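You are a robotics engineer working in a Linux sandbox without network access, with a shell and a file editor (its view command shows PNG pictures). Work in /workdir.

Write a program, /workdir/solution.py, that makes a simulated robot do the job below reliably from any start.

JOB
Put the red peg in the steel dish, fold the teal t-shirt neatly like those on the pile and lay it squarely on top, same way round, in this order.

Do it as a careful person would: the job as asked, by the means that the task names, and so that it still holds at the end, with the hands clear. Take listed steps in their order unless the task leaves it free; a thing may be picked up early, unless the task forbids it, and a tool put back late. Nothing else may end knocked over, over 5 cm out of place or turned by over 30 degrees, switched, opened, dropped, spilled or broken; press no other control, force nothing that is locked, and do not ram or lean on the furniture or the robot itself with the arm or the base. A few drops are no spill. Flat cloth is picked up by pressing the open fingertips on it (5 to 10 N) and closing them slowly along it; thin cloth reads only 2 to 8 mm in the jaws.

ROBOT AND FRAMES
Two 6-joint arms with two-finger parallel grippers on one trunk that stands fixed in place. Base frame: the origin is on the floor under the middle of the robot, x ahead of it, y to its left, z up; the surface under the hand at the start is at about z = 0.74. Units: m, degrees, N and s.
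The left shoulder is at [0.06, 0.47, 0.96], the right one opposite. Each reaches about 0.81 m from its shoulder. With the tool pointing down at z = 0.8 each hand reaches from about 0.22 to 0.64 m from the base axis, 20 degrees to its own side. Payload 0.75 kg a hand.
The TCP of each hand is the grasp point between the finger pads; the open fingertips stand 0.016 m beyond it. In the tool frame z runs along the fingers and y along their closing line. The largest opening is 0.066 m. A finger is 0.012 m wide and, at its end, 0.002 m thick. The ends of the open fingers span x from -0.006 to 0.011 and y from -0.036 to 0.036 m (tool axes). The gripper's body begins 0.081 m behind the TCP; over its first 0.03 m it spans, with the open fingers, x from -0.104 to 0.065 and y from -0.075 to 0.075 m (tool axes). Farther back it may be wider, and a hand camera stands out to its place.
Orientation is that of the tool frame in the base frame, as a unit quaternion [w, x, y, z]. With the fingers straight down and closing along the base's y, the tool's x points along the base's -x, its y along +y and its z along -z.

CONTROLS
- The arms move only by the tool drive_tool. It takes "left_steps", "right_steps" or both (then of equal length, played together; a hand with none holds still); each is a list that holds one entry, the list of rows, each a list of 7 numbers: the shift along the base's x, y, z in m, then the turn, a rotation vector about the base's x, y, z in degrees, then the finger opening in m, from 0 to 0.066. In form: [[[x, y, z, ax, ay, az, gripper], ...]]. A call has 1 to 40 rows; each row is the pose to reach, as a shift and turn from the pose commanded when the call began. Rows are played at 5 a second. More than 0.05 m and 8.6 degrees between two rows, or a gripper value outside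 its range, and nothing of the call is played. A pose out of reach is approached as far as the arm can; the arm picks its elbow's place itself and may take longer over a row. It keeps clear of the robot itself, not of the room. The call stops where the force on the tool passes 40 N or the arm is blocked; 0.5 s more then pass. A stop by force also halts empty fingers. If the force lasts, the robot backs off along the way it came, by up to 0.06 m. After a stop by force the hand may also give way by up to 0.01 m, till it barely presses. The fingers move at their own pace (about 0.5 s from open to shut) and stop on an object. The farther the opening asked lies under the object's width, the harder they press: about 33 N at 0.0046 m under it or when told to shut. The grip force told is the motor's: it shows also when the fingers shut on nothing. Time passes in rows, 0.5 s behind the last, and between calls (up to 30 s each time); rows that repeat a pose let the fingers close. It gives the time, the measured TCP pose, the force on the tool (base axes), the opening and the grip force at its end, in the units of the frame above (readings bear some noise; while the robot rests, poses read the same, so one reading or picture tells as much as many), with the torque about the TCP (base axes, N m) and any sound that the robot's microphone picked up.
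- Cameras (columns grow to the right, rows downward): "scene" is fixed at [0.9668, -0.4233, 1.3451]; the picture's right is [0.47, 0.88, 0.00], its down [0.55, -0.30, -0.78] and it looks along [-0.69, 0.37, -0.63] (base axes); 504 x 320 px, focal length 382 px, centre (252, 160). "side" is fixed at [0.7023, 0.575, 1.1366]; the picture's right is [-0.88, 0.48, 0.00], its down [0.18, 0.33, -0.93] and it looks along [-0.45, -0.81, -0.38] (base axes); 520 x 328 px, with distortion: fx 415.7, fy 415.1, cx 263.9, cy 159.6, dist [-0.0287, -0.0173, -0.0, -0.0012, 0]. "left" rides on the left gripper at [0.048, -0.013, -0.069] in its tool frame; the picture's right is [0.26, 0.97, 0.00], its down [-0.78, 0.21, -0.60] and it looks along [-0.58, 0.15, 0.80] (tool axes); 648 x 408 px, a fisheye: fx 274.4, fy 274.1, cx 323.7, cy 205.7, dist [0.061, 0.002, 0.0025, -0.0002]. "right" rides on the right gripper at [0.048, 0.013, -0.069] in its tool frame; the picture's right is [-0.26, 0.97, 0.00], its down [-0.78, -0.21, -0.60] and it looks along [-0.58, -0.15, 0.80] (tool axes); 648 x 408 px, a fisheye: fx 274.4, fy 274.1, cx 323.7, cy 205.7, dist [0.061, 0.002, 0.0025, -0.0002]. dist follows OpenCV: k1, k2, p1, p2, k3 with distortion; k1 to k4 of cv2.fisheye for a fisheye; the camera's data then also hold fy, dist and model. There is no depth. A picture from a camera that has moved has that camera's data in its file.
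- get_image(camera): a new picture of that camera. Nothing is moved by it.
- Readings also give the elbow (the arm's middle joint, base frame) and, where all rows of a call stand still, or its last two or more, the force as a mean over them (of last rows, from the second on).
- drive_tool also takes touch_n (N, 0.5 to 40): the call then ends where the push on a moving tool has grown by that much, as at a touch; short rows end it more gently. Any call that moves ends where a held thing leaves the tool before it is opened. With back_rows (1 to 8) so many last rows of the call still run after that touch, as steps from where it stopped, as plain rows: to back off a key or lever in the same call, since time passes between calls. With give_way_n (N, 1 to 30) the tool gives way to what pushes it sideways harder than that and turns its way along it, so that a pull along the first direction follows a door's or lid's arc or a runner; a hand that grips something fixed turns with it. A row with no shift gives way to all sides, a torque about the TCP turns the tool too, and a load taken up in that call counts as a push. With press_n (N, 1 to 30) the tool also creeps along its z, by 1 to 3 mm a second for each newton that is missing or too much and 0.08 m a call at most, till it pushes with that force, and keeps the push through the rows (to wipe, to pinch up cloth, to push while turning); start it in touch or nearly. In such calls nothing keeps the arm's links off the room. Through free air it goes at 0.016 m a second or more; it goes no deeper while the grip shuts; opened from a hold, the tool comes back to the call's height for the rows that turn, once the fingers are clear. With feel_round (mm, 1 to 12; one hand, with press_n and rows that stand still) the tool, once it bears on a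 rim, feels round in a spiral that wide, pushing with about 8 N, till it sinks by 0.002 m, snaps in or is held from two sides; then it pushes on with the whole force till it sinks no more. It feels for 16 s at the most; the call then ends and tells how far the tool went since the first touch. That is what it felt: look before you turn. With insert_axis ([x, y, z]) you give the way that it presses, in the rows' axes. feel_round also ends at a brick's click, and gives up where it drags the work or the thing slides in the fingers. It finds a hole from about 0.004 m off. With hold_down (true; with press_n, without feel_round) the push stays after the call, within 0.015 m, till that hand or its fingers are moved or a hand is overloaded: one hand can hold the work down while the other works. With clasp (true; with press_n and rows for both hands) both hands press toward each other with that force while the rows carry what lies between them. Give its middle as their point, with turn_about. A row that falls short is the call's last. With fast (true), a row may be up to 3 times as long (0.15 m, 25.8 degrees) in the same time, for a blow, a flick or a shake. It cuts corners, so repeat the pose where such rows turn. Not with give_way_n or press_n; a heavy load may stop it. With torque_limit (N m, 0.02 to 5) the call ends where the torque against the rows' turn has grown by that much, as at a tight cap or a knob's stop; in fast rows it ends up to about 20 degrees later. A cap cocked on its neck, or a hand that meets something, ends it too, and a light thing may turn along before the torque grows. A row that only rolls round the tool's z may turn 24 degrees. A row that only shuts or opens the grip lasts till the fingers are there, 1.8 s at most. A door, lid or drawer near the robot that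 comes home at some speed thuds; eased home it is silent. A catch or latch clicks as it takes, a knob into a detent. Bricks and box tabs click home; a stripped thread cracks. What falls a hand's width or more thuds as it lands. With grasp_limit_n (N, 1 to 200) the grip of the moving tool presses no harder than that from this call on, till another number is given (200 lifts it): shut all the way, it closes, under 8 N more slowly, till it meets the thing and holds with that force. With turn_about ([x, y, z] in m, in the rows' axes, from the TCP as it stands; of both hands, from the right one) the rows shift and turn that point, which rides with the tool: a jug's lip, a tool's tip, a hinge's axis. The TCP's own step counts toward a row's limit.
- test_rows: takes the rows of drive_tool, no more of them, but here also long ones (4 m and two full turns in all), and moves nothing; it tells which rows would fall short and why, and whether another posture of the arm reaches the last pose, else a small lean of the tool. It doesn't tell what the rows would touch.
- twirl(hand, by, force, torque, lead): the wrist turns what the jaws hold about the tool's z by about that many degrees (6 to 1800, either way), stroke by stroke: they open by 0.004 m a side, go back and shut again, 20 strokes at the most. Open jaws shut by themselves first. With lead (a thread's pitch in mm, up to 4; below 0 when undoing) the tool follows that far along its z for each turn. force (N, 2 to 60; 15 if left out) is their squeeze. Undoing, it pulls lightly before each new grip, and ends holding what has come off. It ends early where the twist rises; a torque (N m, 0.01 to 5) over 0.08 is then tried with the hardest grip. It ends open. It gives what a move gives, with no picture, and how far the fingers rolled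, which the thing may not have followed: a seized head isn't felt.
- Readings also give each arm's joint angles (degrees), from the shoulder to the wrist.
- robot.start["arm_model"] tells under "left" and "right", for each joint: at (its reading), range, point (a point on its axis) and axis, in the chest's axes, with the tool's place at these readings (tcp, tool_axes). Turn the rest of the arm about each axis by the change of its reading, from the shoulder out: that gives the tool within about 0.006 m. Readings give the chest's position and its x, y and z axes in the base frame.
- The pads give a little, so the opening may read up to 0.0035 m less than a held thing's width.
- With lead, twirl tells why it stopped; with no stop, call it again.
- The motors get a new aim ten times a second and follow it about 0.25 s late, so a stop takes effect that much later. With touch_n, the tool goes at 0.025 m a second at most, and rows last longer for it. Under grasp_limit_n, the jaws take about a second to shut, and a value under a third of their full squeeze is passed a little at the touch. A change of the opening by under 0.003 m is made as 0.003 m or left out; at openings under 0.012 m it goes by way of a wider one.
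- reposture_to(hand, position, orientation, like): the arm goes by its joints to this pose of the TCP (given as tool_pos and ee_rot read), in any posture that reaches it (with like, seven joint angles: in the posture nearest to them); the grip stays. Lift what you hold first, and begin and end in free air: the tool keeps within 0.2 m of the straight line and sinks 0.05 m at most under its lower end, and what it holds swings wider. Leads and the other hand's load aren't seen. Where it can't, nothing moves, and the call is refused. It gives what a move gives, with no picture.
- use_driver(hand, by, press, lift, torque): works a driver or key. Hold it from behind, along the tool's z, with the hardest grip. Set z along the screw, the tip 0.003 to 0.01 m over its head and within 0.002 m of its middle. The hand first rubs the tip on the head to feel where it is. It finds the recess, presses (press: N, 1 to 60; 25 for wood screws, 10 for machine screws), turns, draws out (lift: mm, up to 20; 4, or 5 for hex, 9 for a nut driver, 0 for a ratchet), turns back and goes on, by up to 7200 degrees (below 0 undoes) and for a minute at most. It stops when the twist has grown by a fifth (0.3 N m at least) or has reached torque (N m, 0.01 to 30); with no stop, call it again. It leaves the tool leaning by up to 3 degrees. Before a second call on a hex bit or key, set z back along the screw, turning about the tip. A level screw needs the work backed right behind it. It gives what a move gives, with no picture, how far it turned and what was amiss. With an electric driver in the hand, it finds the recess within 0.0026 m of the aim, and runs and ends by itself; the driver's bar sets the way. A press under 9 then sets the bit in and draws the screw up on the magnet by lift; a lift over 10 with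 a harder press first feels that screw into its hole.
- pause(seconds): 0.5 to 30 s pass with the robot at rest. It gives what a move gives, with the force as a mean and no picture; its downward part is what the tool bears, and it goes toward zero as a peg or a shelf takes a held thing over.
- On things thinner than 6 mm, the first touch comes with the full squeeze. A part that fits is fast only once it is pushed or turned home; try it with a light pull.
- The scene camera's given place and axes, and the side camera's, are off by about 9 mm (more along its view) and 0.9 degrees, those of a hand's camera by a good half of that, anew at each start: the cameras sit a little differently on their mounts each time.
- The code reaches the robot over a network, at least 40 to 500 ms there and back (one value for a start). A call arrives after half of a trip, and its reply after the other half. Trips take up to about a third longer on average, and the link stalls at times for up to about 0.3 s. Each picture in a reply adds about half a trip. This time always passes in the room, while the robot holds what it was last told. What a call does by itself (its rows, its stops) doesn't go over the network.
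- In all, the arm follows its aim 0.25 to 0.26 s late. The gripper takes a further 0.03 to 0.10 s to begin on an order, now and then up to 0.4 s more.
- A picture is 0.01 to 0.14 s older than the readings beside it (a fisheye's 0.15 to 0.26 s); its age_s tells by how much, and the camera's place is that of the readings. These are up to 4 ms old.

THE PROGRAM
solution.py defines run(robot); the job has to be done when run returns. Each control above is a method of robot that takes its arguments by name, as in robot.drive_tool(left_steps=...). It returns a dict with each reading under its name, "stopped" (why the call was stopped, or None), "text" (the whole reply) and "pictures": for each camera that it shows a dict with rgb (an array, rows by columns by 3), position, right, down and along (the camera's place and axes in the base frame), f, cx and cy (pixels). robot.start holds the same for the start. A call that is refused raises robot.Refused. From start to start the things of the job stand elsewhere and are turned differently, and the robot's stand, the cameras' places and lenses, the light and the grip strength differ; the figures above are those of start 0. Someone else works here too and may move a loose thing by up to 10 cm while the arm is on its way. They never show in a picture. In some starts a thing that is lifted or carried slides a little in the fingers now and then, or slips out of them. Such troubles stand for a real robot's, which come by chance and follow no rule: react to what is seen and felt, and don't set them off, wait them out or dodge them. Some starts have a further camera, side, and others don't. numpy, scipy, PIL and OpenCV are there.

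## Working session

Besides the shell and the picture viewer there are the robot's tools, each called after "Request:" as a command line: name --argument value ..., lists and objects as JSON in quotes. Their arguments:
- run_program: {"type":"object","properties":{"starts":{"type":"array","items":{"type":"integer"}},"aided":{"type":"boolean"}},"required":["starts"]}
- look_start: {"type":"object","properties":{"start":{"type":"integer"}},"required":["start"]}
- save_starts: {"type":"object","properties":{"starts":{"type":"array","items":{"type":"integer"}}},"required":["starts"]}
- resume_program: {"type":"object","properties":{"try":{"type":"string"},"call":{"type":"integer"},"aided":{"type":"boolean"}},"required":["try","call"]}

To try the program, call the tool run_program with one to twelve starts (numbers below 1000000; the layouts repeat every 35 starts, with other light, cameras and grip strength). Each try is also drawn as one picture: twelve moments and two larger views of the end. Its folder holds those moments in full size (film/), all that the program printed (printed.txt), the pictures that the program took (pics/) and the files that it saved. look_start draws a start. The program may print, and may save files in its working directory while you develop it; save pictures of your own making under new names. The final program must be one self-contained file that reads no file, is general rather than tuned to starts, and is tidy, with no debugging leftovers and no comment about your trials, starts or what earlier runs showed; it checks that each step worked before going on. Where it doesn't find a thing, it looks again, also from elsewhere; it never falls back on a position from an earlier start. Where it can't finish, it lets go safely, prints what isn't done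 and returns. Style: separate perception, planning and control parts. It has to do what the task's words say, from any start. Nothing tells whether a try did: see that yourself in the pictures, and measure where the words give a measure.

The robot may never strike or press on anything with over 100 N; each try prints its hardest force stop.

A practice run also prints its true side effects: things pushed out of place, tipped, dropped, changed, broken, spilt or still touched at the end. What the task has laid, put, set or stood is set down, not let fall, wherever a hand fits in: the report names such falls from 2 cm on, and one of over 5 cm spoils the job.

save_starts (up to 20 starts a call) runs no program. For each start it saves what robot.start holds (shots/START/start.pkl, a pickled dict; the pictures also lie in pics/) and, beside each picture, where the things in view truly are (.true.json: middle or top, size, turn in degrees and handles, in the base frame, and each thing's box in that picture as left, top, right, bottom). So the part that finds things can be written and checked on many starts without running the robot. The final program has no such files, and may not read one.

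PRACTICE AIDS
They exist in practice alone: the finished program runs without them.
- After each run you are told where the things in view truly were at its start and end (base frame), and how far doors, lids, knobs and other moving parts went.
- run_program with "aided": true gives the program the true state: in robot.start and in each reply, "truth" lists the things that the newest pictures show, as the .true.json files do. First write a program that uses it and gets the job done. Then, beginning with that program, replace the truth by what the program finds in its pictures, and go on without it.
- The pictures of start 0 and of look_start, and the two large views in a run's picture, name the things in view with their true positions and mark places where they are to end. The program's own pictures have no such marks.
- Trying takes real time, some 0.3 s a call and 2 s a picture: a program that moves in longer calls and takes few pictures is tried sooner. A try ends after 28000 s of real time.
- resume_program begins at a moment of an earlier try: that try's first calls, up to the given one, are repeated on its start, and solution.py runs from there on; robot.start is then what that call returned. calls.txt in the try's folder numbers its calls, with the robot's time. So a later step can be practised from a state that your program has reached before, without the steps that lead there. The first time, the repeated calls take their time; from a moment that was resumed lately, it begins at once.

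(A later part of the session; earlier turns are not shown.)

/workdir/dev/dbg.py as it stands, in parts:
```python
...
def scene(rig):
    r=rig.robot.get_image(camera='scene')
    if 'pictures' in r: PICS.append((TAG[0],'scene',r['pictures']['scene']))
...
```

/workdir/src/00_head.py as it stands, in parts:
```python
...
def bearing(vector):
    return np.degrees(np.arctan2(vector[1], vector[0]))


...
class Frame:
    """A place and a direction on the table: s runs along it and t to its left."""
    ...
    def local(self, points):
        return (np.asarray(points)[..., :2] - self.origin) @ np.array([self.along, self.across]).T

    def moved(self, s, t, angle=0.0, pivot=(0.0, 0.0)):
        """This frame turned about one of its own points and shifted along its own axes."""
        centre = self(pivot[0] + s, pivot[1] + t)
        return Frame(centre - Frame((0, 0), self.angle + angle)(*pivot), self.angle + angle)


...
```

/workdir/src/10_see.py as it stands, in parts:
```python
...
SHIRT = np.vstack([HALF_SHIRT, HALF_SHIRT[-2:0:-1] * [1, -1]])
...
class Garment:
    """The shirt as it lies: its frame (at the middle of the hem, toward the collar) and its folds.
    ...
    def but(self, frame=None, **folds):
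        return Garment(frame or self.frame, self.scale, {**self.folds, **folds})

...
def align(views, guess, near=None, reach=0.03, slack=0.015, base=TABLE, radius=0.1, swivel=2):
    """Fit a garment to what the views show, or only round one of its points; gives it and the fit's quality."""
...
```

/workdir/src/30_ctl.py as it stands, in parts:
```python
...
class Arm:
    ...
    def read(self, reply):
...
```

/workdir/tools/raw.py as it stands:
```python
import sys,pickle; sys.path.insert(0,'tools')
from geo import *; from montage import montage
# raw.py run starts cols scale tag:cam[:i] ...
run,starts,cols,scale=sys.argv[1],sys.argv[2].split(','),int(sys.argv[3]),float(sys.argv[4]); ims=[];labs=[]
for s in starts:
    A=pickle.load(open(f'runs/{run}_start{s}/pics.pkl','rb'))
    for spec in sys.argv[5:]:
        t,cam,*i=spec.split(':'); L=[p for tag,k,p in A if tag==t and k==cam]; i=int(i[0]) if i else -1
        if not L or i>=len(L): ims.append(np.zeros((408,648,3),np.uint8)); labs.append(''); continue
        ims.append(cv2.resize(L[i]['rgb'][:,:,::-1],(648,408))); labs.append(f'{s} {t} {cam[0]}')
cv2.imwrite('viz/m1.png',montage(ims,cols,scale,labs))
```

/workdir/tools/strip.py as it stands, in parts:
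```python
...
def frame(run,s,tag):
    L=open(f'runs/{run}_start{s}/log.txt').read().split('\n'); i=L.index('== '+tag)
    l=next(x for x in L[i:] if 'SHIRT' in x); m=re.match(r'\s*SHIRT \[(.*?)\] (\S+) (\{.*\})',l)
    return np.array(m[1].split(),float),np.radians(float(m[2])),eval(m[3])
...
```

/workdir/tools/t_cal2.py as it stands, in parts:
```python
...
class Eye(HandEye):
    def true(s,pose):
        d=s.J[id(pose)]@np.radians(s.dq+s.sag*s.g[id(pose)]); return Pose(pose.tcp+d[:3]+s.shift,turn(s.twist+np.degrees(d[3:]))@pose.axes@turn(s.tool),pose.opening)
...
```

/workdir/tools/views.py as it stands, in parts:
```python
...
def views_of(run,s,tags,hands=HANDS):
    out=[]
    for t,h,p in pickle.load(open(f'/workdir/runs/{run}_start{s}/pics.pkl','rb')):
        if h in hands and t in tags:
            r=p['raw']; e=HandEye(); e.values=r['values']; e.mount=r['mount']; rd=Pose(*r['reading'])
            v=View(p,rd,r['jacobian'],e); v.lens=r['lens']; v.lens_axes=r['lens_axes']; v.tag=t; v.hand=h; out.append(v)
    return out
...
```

View /workdir/viz/m2.png

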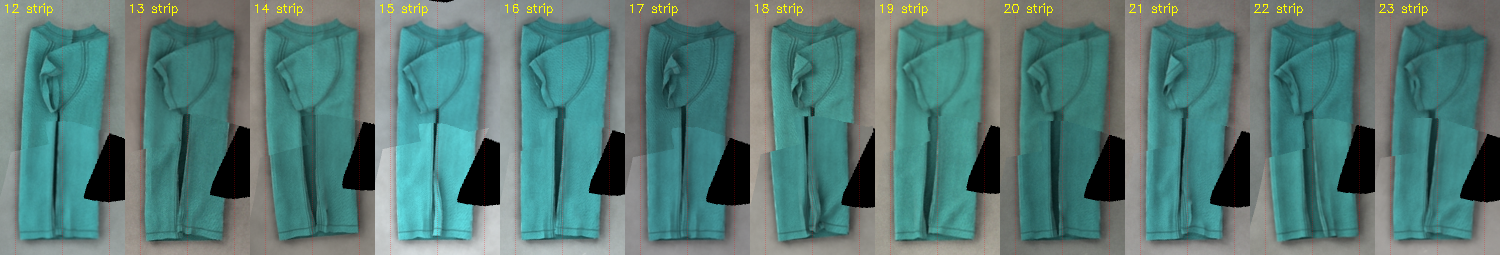

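View /workdir/viz/m1.png

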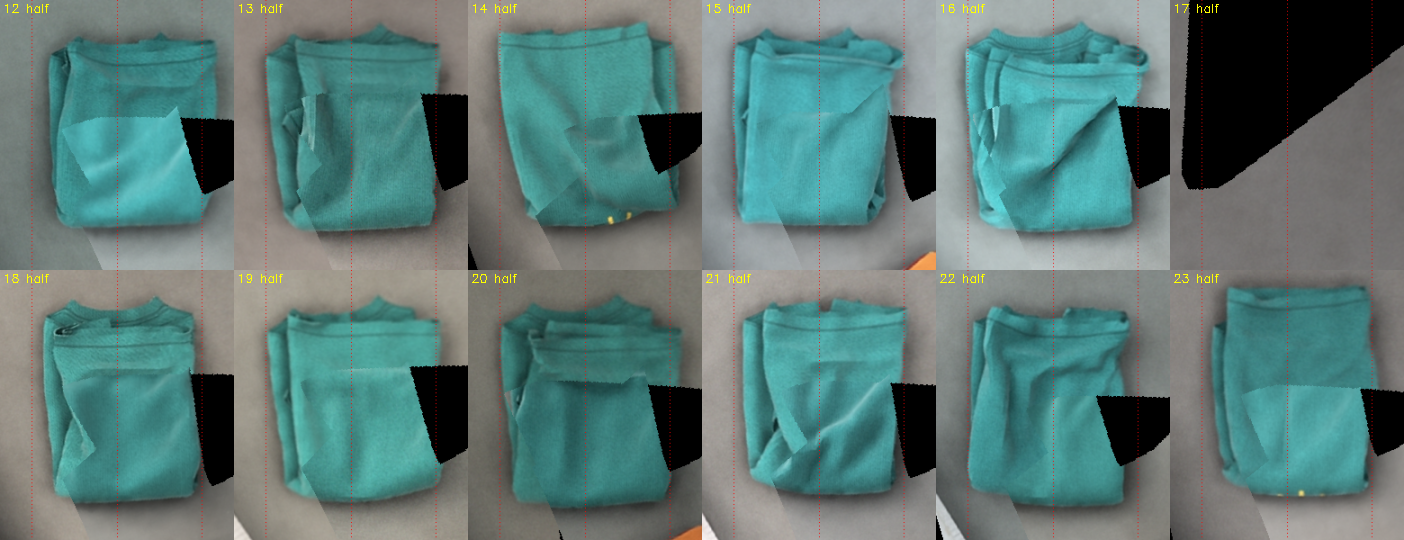

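```bash
cd /workdir && cat src/10_see.py; cat tools/views.py
```

```text
# ======================================================================================
# Perception
# ======================================================================================

# A finger's outline near its end, and a hull of all of it, from its inner face (tool axes).
FINGER_EDGES = np.array([[(-0.0145, 0.0037, -0.025), (-0.0005, 0, 0.016)],
                         [(-0.0005, 0, 0.016), (0.009, 0, 0.016)],
                         [(0.009, 0.002, 0.016), (0.0183, 0.0167, -0.025)]])
FINGER_HULLS = (
    np.vstack([FINGER_EDGES.reshape(-1, 3), [(-0.032, 0.008, -0.075), (0.026, 0.03, -0.06), (0.026, 0.006, -0.06)]]),
    np.array([(x, y, z) for x in (-0.02, 0.021) for y, z in
              ((0.012, -0.025), (0.021, -0.024), (0.04, -0.03), (0.052, -0.05), (0.05, -0.08), (0.01, -0.08))]))

# The right half of a t-shirt's outline, from the middle of its hem to the nape.
HALF_SHIRT = np.array([(0, 0), (0, -0.167), (0.261, -0.167), (0.247, -0.207), (0.338, -0.259), (0.347, -0.253),
                       (0.40, -0.167), (0.438, -0.072), (0.452, -0.054), (0.442, -0.04), (0.437, -0.02), (0.436, 0)])
SHIRT = np.vstack([HALF_SHIRT, HALF_SHIRT[-2:0:-1] * [1, -1]])


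class HandEye:
    """How a hand and its camera truly lie, against what the motors tell."""

    # Likely sizes of the joints' offsets and of their sag (degrees), and of the arm's own shift (m).
    SPREADS = [1, 1, 1, 2.5, 2, 2.5] + [0.7, 0.7, 0.7, 1.0] + [0.006] * 3

    def __init__(self):
        self.values = np.zeros(len(self.SPREADS))
        self.mount = np.zeros(3)

    def error(self, jacobian):
        offsets = self.values[:6] + np.r_[0, self.values[6:10], 0] * jacobian[2] / 0.4
        return jacobian @ np.radians(offsets) + np.r_[self.values[10:], 0, 0, 0]


class View:
    """One picture of a hand's fisheye camera."""

    def __init__(self, picture, reading, jacobian, eye):
        self.rgb = picture["rgb"]
        self.reading, self.jacobian, self.eye = reading, jacobian, eye
        self.focal = np.array([picture["f"], picture.get("fy", picture["f"])])
        self.centre = np.array([picture["cx"], picture["cy"]])
        self.distortion = np.array(picture["dist"][:4])
        self.lens = (np.array(picture["position"]) - reading.tcp) @ reading.axes
        self.lens_axes = np.array([picture[key] for key in ("right", "down", "along")]) @ reading.axes
        self.colour = cv2.GaussianBlur(self.rgb.astype(np.float32), (0, 0), 0.8)
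        self._clear = None

    @property
    def pose(self):
        return nudged(self.reading, self.eye.error(self.jacobian))

    def _bend(self, angle):
        return 1 + sum(k * angle ** (2 * i + 2) for i, k in enumerate(self.distortion))

    def pixels_of_tool(self, points):
        ray = (points - self.lens - self.eye.mount) @ self.lens_axes.T
        radius = np.maximum(np.linalg.norm(ray[..., :2], axis=-1, keepdims=True), 1e-9)
        angle = np.minimum(np.arctan2(radius, ray[..., 2:]), 1.9)
        return ray[..., :2] / radius * angle * self._bend(angle) * self.focal + self.centre

    def pixels(self, points):
        pose = self.pose
        return self.pixels_of_tool((points - pose.tcp) @ pose.axes)

    def tool_rays(self, pixels):
        flat = (pixels - self.centre) / self.focal
        bent = np.maximum(np.linalg.norm(flat, axis=-1, keepdims=True), 1e-9)
        angle = bent
        for _ in range(6):
            angle = bent / self._bend(angle)
        return np.concatenate([flat / bent * np.sin(angle), np.cos(angle)], -1) @ self.lens_axes

    def cast(self, tool_rays):
        """The lens's place and these rays in the base frame."""
        pose = self.pose
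        return pose.tcp + pose.axes @ (self.lens + self.eye.mount), tool_rays @ pose.axes.T

    @property
    def clear(self):
        """Mask of the pixels that show neither the own fingers nor the lens's dark rim."""
        if self._clear is None:
            hidden = np.zeros(self.rgb.shape[:2], np.uint8)
            share = np.linspace(0, 1, 7)[:, None, None, None]
            for hull in FINGER_HULLS:
                for side in (-1, 1):
                    corners = (hull + [0, self.reading.opening / 2, 0]) * [1, side, 1]
                    lines = (corners[:, None] * share + corners * (1 - share)).reshape(-1, 3)
                    cv2.fillConvexPoly(hidden, cv2.convexHull(self.pixels_of_tool(lines).astype(np.int32)), 1)
            rows, columns = np.indices(hidden.shape)
            hidden[np.hypot(columns - self.centre[0], rows - self.centre[1]) > 0.48 * hidden.shape[1]] = 1
            hidden[[0, -1]] = 1
            self._clear = cv2.dilate(hidden, np.ones((11, 11))) == 0
        return self._clear

    def teal(self):
        red, green, blue = np.moveaxis(self.colour, -1, 0)
        return (np.minimum(green, blue) - red) / (green + 12) > 0.2

    def red(self):
        red, green, blue = np.moveaxis(self.colour, -1, 0)
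        return (red - np.maximum(green, blue) > 0.26 * (red + 12)) & (green - blue < 0.3 * (red - blue))

    def warm(self):
        red, _, blue = np.moveaxis(self.colour, -1, 0)
        return red - blue > 0.33 * (red + 12)

    def stack(self):
        """Mask of the pile together with the teal shirt."""
        return cv2.morphologyEx((self.warm() | self.teal()).astype(np.uint8), cv2.MORPH_CLOSE, np.ones((9, 9))) > 0

    def glints(self):
        """How far each pixel is on a thin, bright and colourless line (0 to 1)."""
        light = np.log(self.colour.mean(-1) + 10)
        ridge = cv2.morphologyEx(light, cv2.MORPH_TOPHAT, cv2.getStructuringElement(cv2.MORPH_ELLIPSE, (11, 11)))
        coloured = cv2.dilate((self.warm() | self.teal()).astype(np.uint8), np.ones((7, 7))) > 0
        return np.where(coloured, 0, np.clip(ridge / 0.15 - 0.3, 0, 1))

    def border(self, mask, count=300):
        """Rays (tool axes) through the border of a mask's large blobs, where nothing hides it."""
        contours = cv2.findContours(mask.astype(np.uint8), cv2.RETR_EXTERNAL, cv2.CHAIN_APPROX_NONE)[0]
        points = np.vstack([c[:, 0] for c in contours if cv2.contourArea(c) > 300] + [np.zeros((0, 2), int)])
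        value = self.colour.max(-1)
        robot = (value < 0.45 * np.median(value[self.clear])) & ~mask
        robot = cv2.dilate(cv2.morphologyEx(robot.astype(np.uint8), cv2.MORPH_OPEN, np.ones((7, 7))), np.ones((9, 9)))
        points = points[(self.clear & (robot == 0))[points[:, 1], points[:, 0]]]
        rays = self.tool_rays(points.astype(float))
        rays = rays[self.cast(rays)[1][:, 2] < -0.25]
        return rays[::max(1, len(rays) // count)]

    def sample(self, image, points):
        """An image's values at points of the room, and whether each is in plain sight."""
        pixel = np.round(self.pixels(points)).astype(int)
        column = np.clip(pixel[..., 0], 0, image.shape[1] - 1)
        row = np.clip(pixel[..., 1], 0, image.shape[0] - 1)
        return image[row, column], self.clear[row, column]


def on_level(lens, rays, z):
    return lens[:2] + rays[..., :2] * (z - lens[2]) / np.minimum(rays[..., 2:], -0.05)


def lifted(points, z):
    return np.concatenate([points, np.full_like(points[..., :1], z)], -1)


def find_mount(views):
    """The camera's offset on its hand, from where the open fingers show against the brighter room."""
    view = views[0]
    light = np.log(np.max([v.colour.max(-1) for v in views], 0) + 10)
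    share = np.linspace(0.08, 0.92, 12)[:, None]
    points, normals = [], []
    for side in (-1, 1):
        edges = (FINGER_EDGES + [0, view.reading.opening / 2, 0]) * [1, side, 1]
        inside = view.pixels_of_tool(edges.mean((0, 1)))
        for start, end in edges:
            points.append(start + share * (end - start))
            pixel = view.pixels_of_tool(points[-1])
            normal = np.gradient(pixel, axis=0)[:, ::-1] * [1, -1]
            normal *= np.sign(((pixel - inside) * normal).sum(1, keepdims=True))
            normals.append(normal / np.linalg.norm(normal, axis=1, keepdims=True))
    points, normals = np.vstack(points), np.vstack(normals)
    grid = np.indices((9, 9, 9)).reshape(3, -1).T - 4
    offset = np.zeros(3)
    for step, reach in ((0.0025, 5.0), (0.001, 2.5), (0.0004, 1.5)):
        offsets = offset + grid * step
        pixel = view.pixels_of_tool(points - offsets[:, None])
        outer, inner = (map_coordinates(light, np.moveaxis((pixel + k * normals)[..., ::-1], -1, 0), order=1,
                                        mode="nearest") for k in (reach, -reach))
        score = np.clip(outer - inner, -0.6, 0.6).mean(1) - 160 * (offsets ** 2).sum(1)
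        offset = offsets[score.argmax()]
    return view.eye.mount + offset


class Plan:
    """A grid over the table, on which what several views show is put together."""

    def __init__(self, frame=Frame((0, 0), 0), s=(0.1, 0.86), t=(-0.7, 0.6), cell=0.004):
        self.frame, self.cell = frame, cell
        self.local = np.stack(np.meshgrid(np.arange(*s, cell), np.arange(*t, cell), indexing="ij"), -1)
        self.points = frame.place(self.local)

    def votes(self, views, masks, z):
        """From 1 where all views show their mask to -1 where none does; 0 where unseen."""
        total, weight = np.zeros((2, *self.points.shape[:2]))
        points = lifted(self.points, z)
        for view, mask in zip(views, masks):
            hit, seen = view.sample(mask, points)
            ray = points - view.cast(np.zeros(3))[0]
            share = seen * (np.abs(ray[..., 2]) / np.linalg.norm(ray, axis=-1)) ** 4
            total += share * (2.0 * hit - 1)
            weight += share
        return (total / (weight + 0.01)).astype(np.float32)

    def disc(self, radius):
        return cv2.getStructuringElement(cv2.MORPH_ELLIPSE, (2 * round(radius / self.cell) + 1,) * 2)

    def stamp(self, polygon, angle, line=0.0):
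        """A polygon, or its edge as a line so wide, drawn round the middle of a kernel that sums to 1."""
        half = int((np.linalg.norm(polygon, axis=1).max() + line) / self.cell) + 2
        kernel = np.zeros((2 * half + 1,) * 2, np.float32)
        corners = Frame((0, 0), angle - self.frame.angle).place(polygon) / self.cell + half
        corners = [np.round(16 * corners[:, ::-1]).astype(np.int32)]
        if line:
            cv2.polylines(kernel, corners, True, 1, round(line / self.cell), shift=4)
        else:
            cv2.fillPoly(kernel, corners, 1, shift=4)
        return kernel / kernel.sum()

    def best(self, scores_at, angles):
        """The frame with the highest score among all cells and angles, and that score."""
        best = (None, -np.inf)
        for angle in angles:
            scores = scores_at(angle)
            cell = np.unravel_index(scores.argmax(), scores.shape)
            if scores[cell] > best[1]:
                best = (Frame(self.points[cell], angle), float(scores[cell]))
        return best

    def best_match(self, votes, polygon, angles):
        """The frame in which a polygon covers the votes best."""
        middle = (polygon.max(0) + polygon.min(0)) / 2
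        frame, _ = self.best(lambda angle: mean_under(self.stamp(polygon - middle, angle), votes), angles)
        return frame.moved(*-middle)


def mean_under(kernel, grid):
    return cv2.filter2D(grid, -1, kernel, borderType=cv2.BORDER_CONSTANT)


def plan_round(spot, reach, cell):
    return Plan(Frame(spot, 0), (-reach, reach), (-reach, reach), cell)


def misses(view, rays, frame, polygon, height=0.0, base=TABLE):
    """By about how many pixels rays pass outside the silhouette of a polygon of some height."""
    lens, rays = view.cast(rays)
    levels = (0.002,) if height == 0 else np.linspace(0.002, height - 0.002, 2 + int(height / 0.02))
    gap = np.min([outside_by(frame.local(on_level(lens, rays, base + z)), polygon) for z in levels], 0)
    return gap * view.focal[0] * np.abs(rays[:, 2]) ** 1.5 / (lens[2] - base)


def fit(errors, spreads, widths=(12, 4, 1.5)):
    """Values near zero (within their spreads) that make most of the pixel errors small."""
    spreads = np.array(spreads, float)
    values = np.zeros(len(spreads))
    for width in widths:
        def residuals(x):
            error = errors(x * spreads)
            return np.r_[0.3 * np.sign(error) * np.sqrt(np.log1p((error / width) ** 2)) * 1.5, x]
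        values = least_squares(residuals, values, diff_step=None, max_nfev=25, xtol=1e-3, ftol=1e-4).x
    return values * spreads


def calibrate(views, eyes):
    """Find the spread-out shirt and both hands' errors together; gives it and the fit's quality."""
    masks = [view.teal() for view in views]
    plan = Plan()
    guess = plan.best_match(plan.votes(views, masks, TABLE), SHIRT, range(-180, 180, 6))
    borders = [view.border(mask, 120) for view, mask in zip(views, masks)]

    def adopt(x):
        for eye, values in zip(eyes, np.split(x[4:], len(eyes))):
            eye.values = values
        return guess.moved(x[0], x[1], x[2], (0.22, 0)), 1 + x[3]

    def errors(x):
        frame, scale = adopt(x)
        return np.concatenate([misses(v, b, frame, SHIRT * scale) for v, b in zip(views, borders)])

    x = fit(errors, [0.05, 0.05, 10, 0.01] + HandEye.SPREADS * len(eyes))
    return Garment(*adopt(x)), np.mean(np.abs(errors(x)) < 2.5)


class Garment:
    """The shirt as it lies: its frame (at the middle of the hem, toward the collar) and its folds.

    A fold is told by where it passes the two ends of the part that is left: "left" and "right" by
    their t at the hem and at the shoulder, "waist" by its s at the right and at the left.
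    """

    def __init__(self, frame, scale, folds=None):
        self.frame, self.scale, self.folds = frame, scale, dict(folds or {})
        self.length = SHIRT[:, 0].max() * scale

    def but(self, frame=None, **folds):
        return Garment(frame or self.frame, self.scale, {**self.folds, **folds})

    def folded(self, width, length):
        """This shirt as it lies when it is folded to a size."""
        return self.but(left=np.full(2, width / 2), right=np.full(2, -width / 2), waist=np.full(2, self.length - length))

    @property
    def width(self):
        return np.mean(self.folds["left"] - self.folds["right"])

    @property
    def folded_length(self):
        return self.length - np.mean(self.folds["waist"])

    @property
    def middle(self):
        """The frame at the middle of the folded shirt."""
        return self.frame.moved(self.length - self.folded_length / 2, np.mean([self.folds["left"], self.folds["right"]]))

    @property
    def thickness(self):
        return (0.0, 0.010, 0.012, 0.028)[len(self.folds)]

    @property
    def outline(self):
        outline = SHIRT * self.scale
        for name, (a, b) in self.folds.items():
            line = {"left": ((self.length, b), (0, a)), "right": ((0, a), (self.length, b)),
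                    "waist": ((b, 0.1), (a, -0.1))}[name]
            outline = cut(outline, *line)
        return outline


def align(views, guess, near=None, reach=0.03, slack=0.015, base=TABLE, radius=0.1, swivel=2):
    """Fit a garment to what the views show, or only round one of its points; gives it and the fit's quality."""
    pivot = guess.outline.mean(0) if near is None else np.array(near)
    borders = []
    for view in views:
        rays = view.border(view.teal(), 600)
        if near is not None:
            rays = rays[np.linalg.norm(guess.frame.local(on_level(*view.cast(rays), base)) - pivot, axis=1) < radius]
        borders.append(rays[::max(1, len(rays) // 200)])
    if sum(map(len, borders)) < 20:
        return guess, 0.0

    def adopt(x):
        folds = {name: fold + x[3 + 2 * i:5 + 2 * i] for i, (name, fold) in enumerate(guess.folds.items())}
        return guess.but(guess.frame.moved(*x[:3], pivot), **folds)

    def errors(x):
        shirt = adopt(x)
        outline = shirt.outline
        return np.concatenate([misses(view, rays, shirt.frame, outline, shirt.thickness, base)
                               for view, rays in zip(views, borders)])

    spreads = [reach, reach, 8 if near is None else swivel] + [slack] * 2 * len(guess.folds)
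    x = fit(errors, spreads, (15, 5, 2) if near is None else (25, 8, 4))
    return adopt(x), np.mean(np.abs(errors(x)) < (4 if near is None else 8))


def search(views, guess, angles=range(-30, 31, 3)):
    """Find a garment anywhere on the table, turned about as guessed."""
    plan = Plan()
    votes = plan.votes(views, [view.teal() for view in views], TABLE + guess.thickness / 2)
    frame = plan.best_match(votes, guess.outline, [guess.frame.angle + angle for angle in angles])
    return align(views, guess.but(frame))


import pickle,glob,json,numpy as np
exec(''.join(open(f).read() for f in sorted(glob.glob('/workdir/src/[0-3]*.py'))))
def views_of(run,s,tags,hands=HANDS):
    out=[]
    for t,h,p in pickle.load(open(f'/workdir/runs/{run}_start{s}/pics.pkl','rb')):
        if h in hands and t in tags:
            r=p['raw']; e=HandEye(); e.values=r['values']; e.mount=r['mount']; rd=Pose(*r['reading'])
            v=View(p,rd,r['jacobian'],e); v.lens=r['lens']; v.lens_axes=r['lens_axes']; v.tag=t; v.hand=h; out.append(v)
    return out
def things(s):
    T={}
    for f in glob.glob(f'/workdir/shots/{int(s)%35}/pics/*.true.json'):
        for t in json.load(open(f))['things']: T[t['name']]=t
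    return T
```

```bash
cd /workdir && python3 tools/raw.py 024 13,14,15,22 4 0.6 "half lifted:left" "half lifted:right" "half over:left" "half over:right"
```

```text
(no output)
```

View /workdir/viz/m1.png

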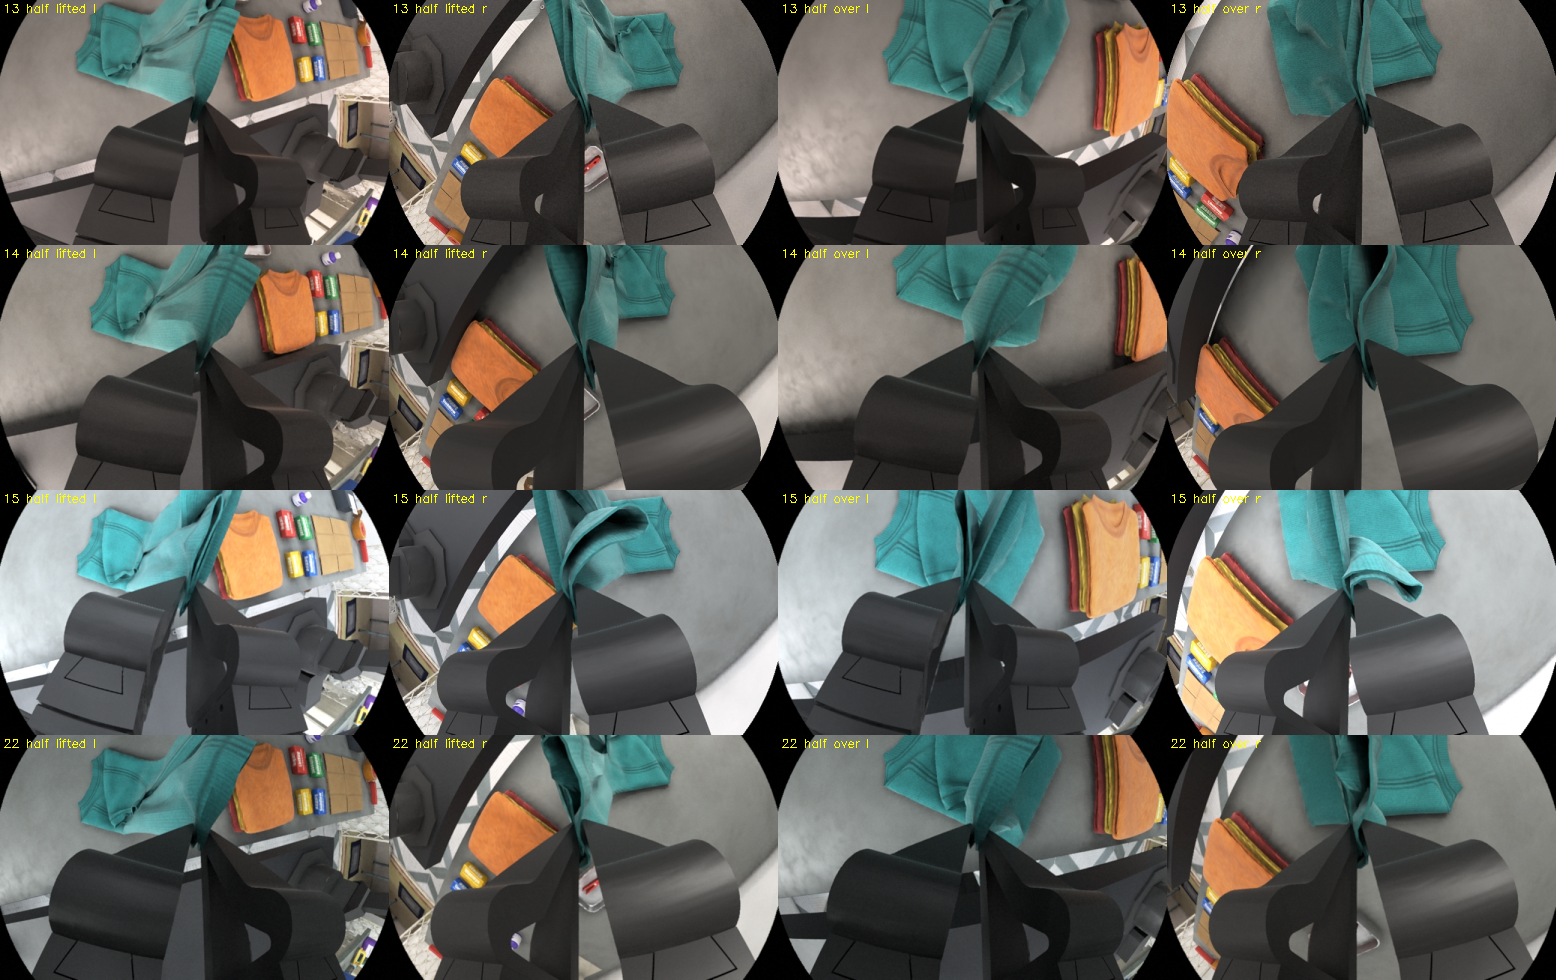

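```bash
cd /workdir && cat > tools/collartest.py <<'EOF'
import sys,re; sys.path.insert(0,'tools')
from views import *
def log(*a): pass
def shirt_of(l,scale=1.0):
    m=re.match(r'\s*SHIRT \[(.*?)\] (\S+) (\{.*\})',l); return Garment(Frame(np.array(m[1].split(),float),float(m[2])),scale,{k:np.array(v) for k,v in eval(m[3]).items()})
rows=[]
for run in sys.argv[1].split(','):
  for s in range(35):
    try: L=open(f'runs/{run}_start{s}/log.txt').read().split('\n')
    except Exception: continue
    if '== half over' not in L: continue
    e=max(i for i,l in enumerate(L) if l=='== half lifted'); o=max(i for i,l in enumerate(L) if l=='== half over')
    found=shirt_of([l for l in L[e:] if 'SHIRT' in l][0]); strip=shirt_of([l for l in L[:e] if 'SHIRT' in l][-1])
    tl=[eval(l[8:]) for l in L[e:o] if l.startswith('  truth')]; to=[eval(l[8:]) for l in L[o:] if l.startswith('  truth')]
    if not tl or not to: continue
    VV=views_of(run,s,('half lifted','half over'))
    vl=[v for v in VV if v.tag=='half lifted'][-2:]; vo=[v for v in VV if v.tag=='half over'][-2:]
    mid=lambda g:(g.folds['left'][1]+g.folds['right'][1])/2
    def err(g,t): return (g.frame.local(np.array(t['neck']))-[0.436,mid(g)])*1e3
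    r=[err(found,tl[-1])]
    for vs,t in ((vl[:1],tl[-1]),(vl[1:],tl[-1]),(vo,to[0]),(vo[:1],to[0]),(vo[1:],to[0])):
        g,q=align(vs,found,(0.44,mid(found)),0.03,0.003,radius=0.11); r.append(err(g,t))
    # prediction from the strip alone
    r.append([0,(strip.frame.local(np.array(tl[-1]['neck']))[1]-mid(strip))*1e3])
    rows.append(r); print(run,s,' '.join('(%3d %3d)'%tuple(x) for x in r),flush=True)
rows=np.array(rows); print('mean',rows.mean(0).round(1).tolist()); print('sd',rows.std(0).round(1).tolist())
EOF
python3 tools/collartest.py 023,024
```

```text
023 0 (  0   2) (  0   0) (  0   3) ( -1   5) ( -1   4) ( -1   8) (  0  -7)
023 1 (  1   1) ( -2   2) (  2  -1) (  0   1) (  1   6) (  1   0) (  0   0)
023 2 (  6  20) (  7   2) (  3   0) (  4  19) (  5  18) (  0  18) (  0   4)
023 3 ( -2   5) ( -8   6) (  0   1) ( -3   3) ( -6   8) ( -2  -4) (  0 -14)
023 4 (  1  -3) ( -6  -8) (  2 -13) ( -3  -9) ( -3  -6) ( -1 -12) (  0 -19)
023 5 ( -7 -13) (-17  -4) (  0 -10) ( -3  -8) (-13  -9) ( -2  -5) (  0 -34)
023 6 (  0   4) (  0   0) (  2   2) (  0  20) ( -2  18) (  6  73) (  0  -1)
023 7 ( -3 -15) (-12  -9) (  4  -8) ( -2  -5) ( -7  -7) (  2 -12) (  0  -4)
023 8 (  0 -20) (  0 -16) (  0 -14) ( -3 -15) ( -7 -11) ( -2 -28) (  0  -6)
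023 9 (  0   4) ( -1   0) (  4   2) (  0   3) (  0   3) (  1   3) (  0  16)
023 10 ( -1  -6) (-13  -2) (  5 -11) ( -2 -11) ( -8  -8) (  0 -15) (  0   4)
023 11 (  0 -20) (-10  -7) (  2 -14) ( -2 -12) ( -5 -14) (  4 -18) (  0 -23)
024 12 (  2  -6) ( -1  -5) (  8  -4) (  6  -3) ( -1  -1) (  8  -1) (  0 -10)
024 13 (  1  11) ( -4  11) (  0   2) (  1   7) (  1  11) (  1   7) (  0 -11)
024 14 ( -3 -16) (-12  -3) (  2 -19) ( -5  -3) (-10   2) ( -6  46) (  0   3)
024 15 ( -2  15) ( -2  12) ( -3   2) ( -4   7) ( -3   9) ( -4   6) (  0   7)
024 16 (  3   8) (  3   5) ( -1  -2) ( -2  -2) (  0   0) ( -3   0) (  0  -8)
024 17 (  2  -1) ( -1  -2) (  5  -6) (  1  -1) ( -4   2) (  3  -6) (  0  -2)
024 18 (  3  -3) ( 11   2) (  5  -4) (  6  -2) ( 10   1) (  3  -5) (  0   5)
024 19 (  6   3) ( 11 -11) (  4  -7) (  5  -4) (  9  -8) (  1  -1) (  0   6)
024 20 ( -2   9) (  2   2) ( -3  -2) ( -3   1) (  0   7) ( -5   2) (  0  -9)
024 21 (  0  11) (  1   6) (  0  11) (  0   6) (  1   5) ( -1  10) (  0  32)
024 22 ( -2  -5) ( -2  -5) (  4  -8) (  0  -7) ( -4  -7) (  3 -11) (  0  15)
024 23 ( -6   4) (-15   9) ( -1   3) (-10   4) (-11   4) (  0  62) (  0  39)
mean [[-0.3, -0.4], [-3.1, -0.6], [2.0, -4.2], [-1.0, -0.3], [-2.7, 1.2], [0.1, 4.9], [0.0, -0.8]]
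sd [[3.4, 10.9], [7.7, 7.2], [3.0, 7.3], [3.8, 8.8], [5.9, 8.8], [3.6, 23.7], [0.0, 16.0]]
```

```bash
cd /workdir && cat > tools/collartest2.py <<'EOF'
import sys,re; sys.path.insert(0,'tools')
from views import *
def log(*a): pass
def shirt_of(l,scale=1.0):
    m=re.match(r'\s*SHIRT \[(.*?)\] (\S+) (\{.*\})',l); return Garment(Frame(np.array(m[1].split(),float),float(m[2])),scale,{k:np.array(v) for k,v in eval(m[3]).items()})
def centred(g):
    a,b=(g.folds['left']+g.folds['right'])/2; h=(g.folds['left']-g.folds['right'])/2
    return g.but(g.frame.moved(0,a,bearing([g.length,b-a])),left=h,right=-h)
rows=[]
for run in sys.argv[1].split(','):
  for s in range(35):
    try: L=open(f'runs/{run}_start{s}/log.txt').read().split('\n')
    except Exception: continue
    if '== half over' not in L: continue
    e=max(i for i,l in enumerate(L) if l=='== half lifted'); o=max(i for i,l in enumerate(L) if l=='== half over')
    found=shirt_of([l for l in L[e:] if 'SHIRT' in l][0]); strip=shirt_of([l for l in L[:e] if 'SHIRT' in l][-1])
    tl=[eval(l[8:]) for l in L[e:o] if l.startswith('  truth')]
    if not tl: continue
    vl=views_of(run,s,('half lifted',))[-2:]
    mid=lambda g:(g.folds['left'][1]+g.folds['right'][1])/2
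    def err(g,t,m=None): return (g.frame.local(np.array(t['neck']))-[0.436,mid(g) if m is None else m])*1e3
    r=[err(found,tl[-1]),err(found,tl[-1],0)]
    c=centred(strip)
    for slack,radius in((0.003,0.11),(0.008,0.11),(0.008,0.13)):
        g,q=max((align(vl,c.but(c.frame.moved(-d,0)),(0.44,0),0.03,slack,radius=radius) for d in 0.29+np.array([-0.03,0,0.03])),key=lambda p:p[1])
        r+=[err(g,tl[-1]),err(g,tl[-1],0)]
    g2=align(vl,g,(0.44,0),0.03,0.003,radius=0.11)[0]; r+=[err(g2,tl[-1]),err(g2,tl[-1],0)]
    rows.append(r); print(run,s,' '.join('(%3d %3d)'%tuple(x) for x in r),round(q,2),np.round([g.folds['left'][1],g.folds['right'][1]],3),round(g.frame.angle,1),flush=True)
rows=np.array(rows); print('mean',rows.mean(0).round(1).tolist()); print('sd',rows.std(0).round(1).tolist())
EOF
python3 tools/collartest2.py 023,024
```

```text
023 0 (  0   2) (  0 -19) (  0  -4) (  0  -4) (  0  -4) (  0  -4) (  0  -3) (  0  -4) (  0  -1) (  0  -2) 1.0 [ 0.093 -0.094] 55.1
023 1 (  1   1) (  1  -6) (  0  -4) (  0  -4) (  0  -4) (  0  -4) (  0   0) (  0  -2) (  0   0) (  0  -2) 1.0 [ 0.085 -0.09 ] 57.9
023 2 (  6  20) (  6  -9) (  8  -5) (  8  -5) (  8  -5) (  8  -5) (  8  -3) (  8  -3) (  8  -3) (  8  -3) 1.0 [ 0.094 -0.095] 56.4
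023 3 ( -2   5) ( -2   4) ( -4   6) ( -4   5) ( -4   5) ( -4   3) ( -4   7) ( -4   4) ( -4   7) ( -4   3) 1.0 [ 0.091 -0.098] 59.5
023 4 (  1  -3) (  1 -28) (  0 -11) (  0 -11) (  0 -12) (  0 -12) (  0 -12) (  0 -12) (  0 -12) (  0 -12) 1.0 [ 0.086 -0.087] 57.6
023 5 ( -7 -13) ( -7 -36) ( -6 -12) ( -6 -12) ( -6 -12) ( -6 -12) ( -5 -11) ( -5 -11) ( -5 -10) ( -5 -10) 0.96 [ 0.092 -0.092] 56.6
023 6 (  0   4) (  0 -14) (  2  -1) (  2  -1) (  2  -1) (  2  -1) (  2  -3) (  2  -2) (  2  -2) (  2  -1) 1.0 [ 0.092 -0.09 ] 56.5
023 7 ( -3 -15) ( -3  -9) ( -3  -8) ( -3  -8) ( -2  -6) ( -2  -7) ( -2  -7) ( -2  -8) ( -2  -6) ( -2  -7) 1.0 [ 0.09  -0.093] 55.6
023 8 (  0 -20) (  0   1) (  0  -4) (  0  -3) (  0  -4) (  0  -3) (  0  -3) (  0  -3) (  0  -2) (  0  -2) 1.0 [ 0.089 -0.089] 57.6
023 9 (  0   4) (  0 -15) (  2  -6) (  2  -6) (  2  -5) (  2  -7) (  2  -1) (  2  -4) (  2  -1) (  2  -5) 1.0 [ 0.086 -0.093] 57.0
023 10 ( -1  -6) ( -1 -29) ( -7  -7) ( -7  -7) ( -7  -8) ( -7  -4) ( -7  -8) ( -7  -4) ( -7  -8) ( -7  -3) 0.89 [ 0.087 -0.078] 56.4
023 11 (  0 -20) (  0   1) ( -2  -6) ( -2  -6) ( -2  -7) ( -2  -7) ( -2  -7) ( -2  -6) ( -2  -7) ( -2  -7) 1.0 [ 0.084 -0.082] 59.3
024 12 (  2  -6) (  2 -25) (  5  -8) (  5  -8) (  5  -9) (  5  -9) (  6  -7) (  6  -8) (  6  -7) (  6  -8) 1.0 [ 0.079 -0.081] 54.8
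024 13 (  1  11) (  1 -16) (  1   4) (  1   4) (  1   4) (  1   3) (  1   2) (  1   2) (  1   1) (  1   2) 1.0 [ 0.083 -0.083] 58.0
024 14 ( -3 -16) ( -3   6) ( -3   0) ( -3   0) ( -4   0) ( -4   0) ( -4   0) ( -4   0) ( -3   0) ( -3   0) 1.0 [ 0.093 -0.094] 56.0
024 15 ( -2  15) ( -2  -5) ( -1   3) ( -1   3) ( -1   3) ( -1   2) ( -1   1) ( -1   1) ( -1   1) ( -1   0) 1.0 [ 0.085 -0.086] 56.5
024 16 (  3   8) (  3  -7) (  2  -1) (  2  -2) (  2   0) (  2  -3) (  2  -2) (  2  -3) (  2  -2) (  2  -3) 1.0 [ 0.085 -0.088] 57.9
024 17 (  2  -1) (  2  -3) (  2  -1) (  2  -1) (  2  -1) (  2  -1) (  2  -3) (  2  -2) (  2  -4) (  2  -3) 1.0 [ 0.092 -0.09 ] 63.5
024 18 (  3  -3) (  3  -4) (  8  -4) (  8  -4) (  8  -4) (  8  -5) (  8  -2) (  8  -3) (  8  -3) (  8  -4) 1.0 [ 0.084 -0.087] 57.5
024 19 (  6   3) (  6 -14) (  9 -12) (  9 -12) (  9 -12) (  9 -12) (  9 -10) (  9 -10) (  9 -13) (  9 -12) 1.0 [ 0.084 -0.084] 54.9
024 20 ( -2   9) ( -2 -10) (  0  -2) (  0  -2) (  0  -2) (  0  -1) (  0  -4) (  0  -3) (  1  -5) (  1  -3) 1.0 [ 0.088 -0.085] 58.9
024 21 (  0  11) (  0 -10) (  2   3) (  2   2) (  1   1) (  1   0) (  2   3) (  2   1) (  2   2) (  2   0) 1.0 [ 0.083 -0.087] 59.7
024 22 ( -2  -5) ( -2  16) (  1  -3) (  1  -4) (  1  -4) (  1  -5) (  1  -3) (  1  -3) (  1  -3) (  1  -4) 1.0 [ 0.083 -0.084] 58.9
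024 23 ( -6   4) ( -6 -26) ( -7   1) ( -7   1) ( -6   2) ( -6   3) ( -6   2) ( -6   3) ( -7   1) ( -7   3) 0.99 [ 0.087 -0.085] 57.0
mean [[-0.3, -0.4], [-0.3, -10.9], [0.5, -3.8], [0.5, -3.8], [0.5, -3.9], [0.5, -4.1], [0.7, -3.3], [0.7, -3.7], [0.8, -3.5], [0.8, -3.9]]
sd [[3.4, 10.9], [3.4, 12.3], [4.5, 5.0], [4.5, 4.9], [4.4, 5.1], [4.4, 4.7], [4.5, 4.9], [4.5, 4.4], [4.6, 4.8], [4.6, 4.3]]
```

```bash
cd /workdir && for s in 16 18; do echo "== $s"; awk '/^== push/{p=1} /^== bundle/{p=0} p' runs/024_start$s/log.txt | grep -v truth | cut -c1-150 | head -24; done; for s in 13 ; do awk '/^== return/{p=1} /^== end/{p=0} p' runs/024_start$s/log.txt | grep -v truth | cut -c1-150 | head -24; done; python3 - <<'EOF'
import json,glob
for s in (13,16):
    for t in json.load(open(glob.glob(f'shots/{s}/pics/*scene.true.json')[0]))['things']:
        if 'folded' in t['name']: print({k:v for k,v in t.items() if k!='box'})
EOF
```

```text
== 16
== push
t=188.4 right tip [ 0.353 -0.538  0.856] err [-5.  5. -6.] dR [1.5 2.5 0.1] F [2.3 0.  5.2] w 0.0655
t=189.8 right tip [ 0.355 -0.542  0.766] err [-3.  2. -1.] dR [ 0.2  0.6 -0.3] F [ 4.6 -2.   5.6] w 0.0655
t=190.9 right tip [ 0.356 -0.542  0.744] err [-3.  2.  3.] dR [ 0.2 -0.   0.2] F [-3.3 -0.6 17.6] w 0.0647
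t=192.5 right tip [ 0.355 -0.475  0.745] err [ 3. -3.  3.] dR [-0.5 -0.6  0.1] F [10.1 -5.1 -5. ] w 0.0655
t=194.1 right tip [ 0.345 -0.398  0.745] err [ 3. -3.  3.] dR [-0.4 -0.  -0.8] F [10.9 -1.4 -2.4] w 0.0655
t=195.6 right tip [ 0.333 -0.321  0.745] err [ 0. -3.  3.] dR [-0.5 -0.  -0.7] F [-7.8 -4.6  1.7] w 0.0655
t=196.9 right tip [ 0.338 -0.286  0.745] err [0. 0. 0.] dR [0. 0. 0.] F [-0.7  3.   1.8] w 0.0655
  !! False stopped in row 4 (right hand): the force on the tool passed its limit at 44 N (the readings are from after the stop); the commanded pose is
t=198.2 right tip [ 0.329 -0.28   0.745] err [0. 0. 0.] dR [0. 0. 0.] F [-4.6  6.   2.6] w 0.0655
  !! False stopped in row 3 (right hand): the force on the tool passed its limit at 40 N (the readings are from after the stop); the commanded pose is
t=199.4 right tip [ 0.331 -0.276  0.745] err [0. 0. 0.] dR [0. 0. 0.] F [-2.4  1.4 -0.2] w 0.0661
  !! False stopped in row 2 (right hand): the force on the tool passed its limit at 40 N (the readings are from after the stop); the commanded pose is
t=200.2 right tip [ 0.324 -0.26   0.745] err [-2. -5.  3.] dR [ 0.4  0.  -0.1] F [-7.7 -5.6  6.9] w 0.0655
t=200.9 right tip [ 0.32  -0.264  0.745] err [-6.  1.  3.] dR [ 0.7 -0.3  1.6] F [10.6 12.2 -0.1] w 0.0658
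t=202.5 right tip [ 0.328 -0.269  0.874] err [ 2. -4.  2.] dR [-0.3  0.5 -0.2] F [ -1.8  -1.  -10.3] w 0.0655
== pile
t=203.9 left tip [0.334 0.253 0.989] err [ 0.  2. -2.] dR [-0.1  1.   0.2] F [ 5.1 -3.5  2.7] w 0.0661
t=207.2 right tip [ 0.338 -0.151  1.059] err [-0.  4. -2.] dR [-1.6  1.1  0.5] F [-15.9 -16.3 -12.1] w 0.0655
  pile q 0.79
  THINGS peg ([0.554, -0.34], -91) dish ([0.561, -0.344], 92) pile (([0.351, -0.165], 2), array([0.181, 0.222, 0.798]))
== 18
== push
t=214.6 right tip [ 0.298 -0.479  0.859] err [-3.  5. -3.] dR [1.7 2.4 0.2] F [ 0.2 -0.2  7.1] w 0.066
t=216.1 right tip [ 0.296 -0.484  0.767] err [-5.  1.  1.] dR [ 0.5  0.9 -0. ] F [ 3.3 -0.9  6.3] w 0.066
t=217.4 right tip [ 0.297 -0.484  0.744] err [-4.  1.  3.] dR [0.3 0.5 0.1] F [-10.1  -2.3  23.8] w 0.0647
t=218.8 right tip [ 0.301 -0.479  0.744] err [0. 0. 0.] dR [0. 0. 0.] F [-0.4  2.1  0.1] w 0.0658
  !! False stopped in row 4 (right hand): the force on the tool passed its limit at 43 N (the readings are from after the stop); the commanded pose is
t=220.5 right tip [ 0.312 -0.418  0.746] err [ 3. -6.  4.] dR [-0.6 -1.   0.4] F [-3.5 -2.   5.9] w 0.0658
t=222.3 right tip [ 0.326 -0.337  0.745] err [ 7. -4.  3.] dR [-0.5 -1.2 -0.6] F [-8.9 -3.9  6.9] w 0.0658
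t=223.6 right tip [ 0.327 -0.331  0.745] err [0. 0. 0.] dR [0. 0. 0.] F [-3.1  1.2 -0.3] w 0.0658
  !! False stopped in row 3 (right hand): the force on the tool passed its limit at 47 N (the readings are from after the stop); the commanded pose is
t=225.2 right tip [ 0.326 -0.299  0.744] err [0. 0. 0.] dR [0. 0. 0.] F [1.9 1.5 0.2] w 0.0658
  !! False stopped in row 5 (right hand): the force on the tool passed its limit at 40 N (the readings are from after the stop); the commanded pose is
t=226.5 right tip [ 0.329 -0.257  0.744] err [-1. -4.  2.] dR [ 0.2 -0.  -0.1] F [-9.2 -7.2  6.3] w 0.0658
t=227.4 right tip [ 0.325 -0.26   0.744] err [-4.  3.  2.] dR [ 0.7 -0.   1.7] F [ 9.9 10.7 -1.9] w 0.066
t=229.1 right tip [ 0.331 -0.266  0.874] err [ 1. -3.  2.] dR [-0.   0.4 -1.1] F [-1.   0.3 -9.3] w 0.0658
== pile
t=230.7 left tip [0.333 0.253 0.989] err [-1.  2. -1.] dR [ 0.1  0.6 -0.1] F [ 0.4  0.3 -0.6] w 0.066
t=234.6 right tip [ 0.339 -0.149  1.06 ] err [ 0.  6. -0.] dR [-1.4  1.   0.5] F [ -8.3 -10.9  -6.6] w 0.0658
  pile q 0.83
  THINGS peg ([0.494, -0.344], -90) dish ([0.506, -0.344], 92) pile (([0.294, -0.162], 5), array([0.176, 0.228, 0.802]))
== return
t=347.0 right tip [ 0.346 -0.261  1.04 ] err [ 2. -4. -0.] dR [-0.6 -0.7  0.4] F [13.7 10.   6.9] w 0.066
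t=351.6 left tip [ 0.318 -0.052  0.869] err [ 2. -4.  6.] dR [ 1.2  1.7 -0.9] F [-8.2 12.6  2.5] w 0.0656
t=353.3 left tip [ 0.314 -0.041  0.766] err [-3.  7. -2.] dR [1.8 1.2 0. ] F [ 2.2 -1.5  4.5] w 0.0656
t=355.1 left tip [ 0.318 -0.048  0.751] err [1. 0. 8.] dR [-0.5  0.1  0.2] F [-6.6 11.  10.1] w 0.0653
t=356.5 left tip [ 0.322 -0.056  0.752] err [0. 0. 0.] dR [0. 0. 0.] F [  9.4 -13.2  -5.7] w 0.0655
  !! False stopped in row 3 (left hand): the force on the tool passed its limit at 40 N (the readings are from after the stop); the commanded pose is 
t=358.4 left tip [ 0.325 -0.105  0.753] err [ 3.  6. 10.] dR [ 0.2 -0.8  0.3] F [-8.8 16.5  8.1] w 0.0656
t=359.6 left tip [ 0.323 -0.1    0.752] err [3. 2. 9.] dR [-0.7 -0.3  1.3] F [  8.2 -16.9  -5.7] w 0.0656
t=361.6 left tip [ 0.325 -0.1    0.867] err [ 5.  1. -6.] dR [ 0.7 -0.4 -0.3] F [ 0.5 -0.5 -7.5] w 0.0656
t=364.9 left tip [0.332 0.251 0.988] err [-2.  0. -2.] dR [-0.   0.1 -0.9] F [ 10.9 -10.1   0.5] w 0.0656
t=368.7 right tip [ 0.32  -0.102  0.859] err [-1. -0. -3.] dR [-1.7 -0.2 -0.1] F [-10.3 -21.2  -0.1] w 0.066
t=370.4 right tip [ 0.318 -0.103  0.765] err [-3. -2. -2.] dR [-0.6 -0.1  0.6] F [2.4 5.7 4.3] w 0.066
t=372.1 right tip [ 0.317 -0.105  0.743] err [-3. -4.  1.] dR [-1.   0.1  0.1] F [ -9.4 -14.3  12.6] w 0.0656
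t=374.1 right tip [ 0.328 -0.17   0.743] err [1. 1. 0.] dR [0.7 0.2 0.2] F [ 8.3 15.3 -4.2] w 0.066
t=376.1 right tip [ 0.334 -0.244  0.743] err [ 0.  1. -0.] dR [ 0.5 -0.1  0.1] F [ 8.6 13.1 -5. ] w 0.066
t=377.8 right tip [ 0.338 -0.303  0.742] err [-1.  1. -0.] dR [0.4 0.2 0.4] F [ 7.8 12.2 -5.4] w 0.066
t=378.9 right tip [ 0.338 -0.291  0.746] err [0. 4. 3.] dR [ 0.8  0.1 -0.9] F [ -7.5 -11.    4.1] w 0.066
t=380.9 right tip [ 0.337 -0.291  0.87 ] err [-0.  3. -2.] dR [ 0.3  0.9 -0.2] F [-0.7 -2.3 -8.7] w 0.066
{'name': 'folded orange t-shirt', 'centre': [0.349, -0.403, 0.792], 'size': [0.189, 0.229, 0.021], 'yaw': -86.0, 'tilt': 0, 'foot_top_z': [0.782, 0.802]}
{'name': 'folded yellow t-shirt', 'centre': [0.362, -0.401, 0.771], 'size': [0.189, 0.229, 0.021], 'yaw': -85.0, 'tilt': 0, 'foot_top_z': [0.758, 0.783]}
{'name': 'folded red t-shirt', 'centre': [0.356, -0.398, 0.75], 'size': [0.189, 0.229, 0.021], 'yaw': -87.0, 'tilt': 0, 'foot_top_z': [0.738, 0.762]}
{'name': 'folded orange t-shirt', 'centre': [0.356, -0.434, 0.792], 'size': [0.189, 0.229, 0.021], 'yaw': -91.0, 'tilt': 0, 'foot_top_z': [0.782, 0.802]}
{'name': 'folded yellow t-shirt', 'centre': [0.367, -0.436, 0.771], 'size': [0.189, 0.229, 0.021], 'yaw': -90.0, 'tilt': 0, 'foot_top_z': [0.758, 0.783]}
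{'name': 'folded red t-shirt', 'centre': [0.36, -0.432, 0.75], 'size': [0.189, 0.229, 0.021], 'yaw': -92.0, 'tilt': 0, 'foot_top_z': [0.738, 0.762]}
```

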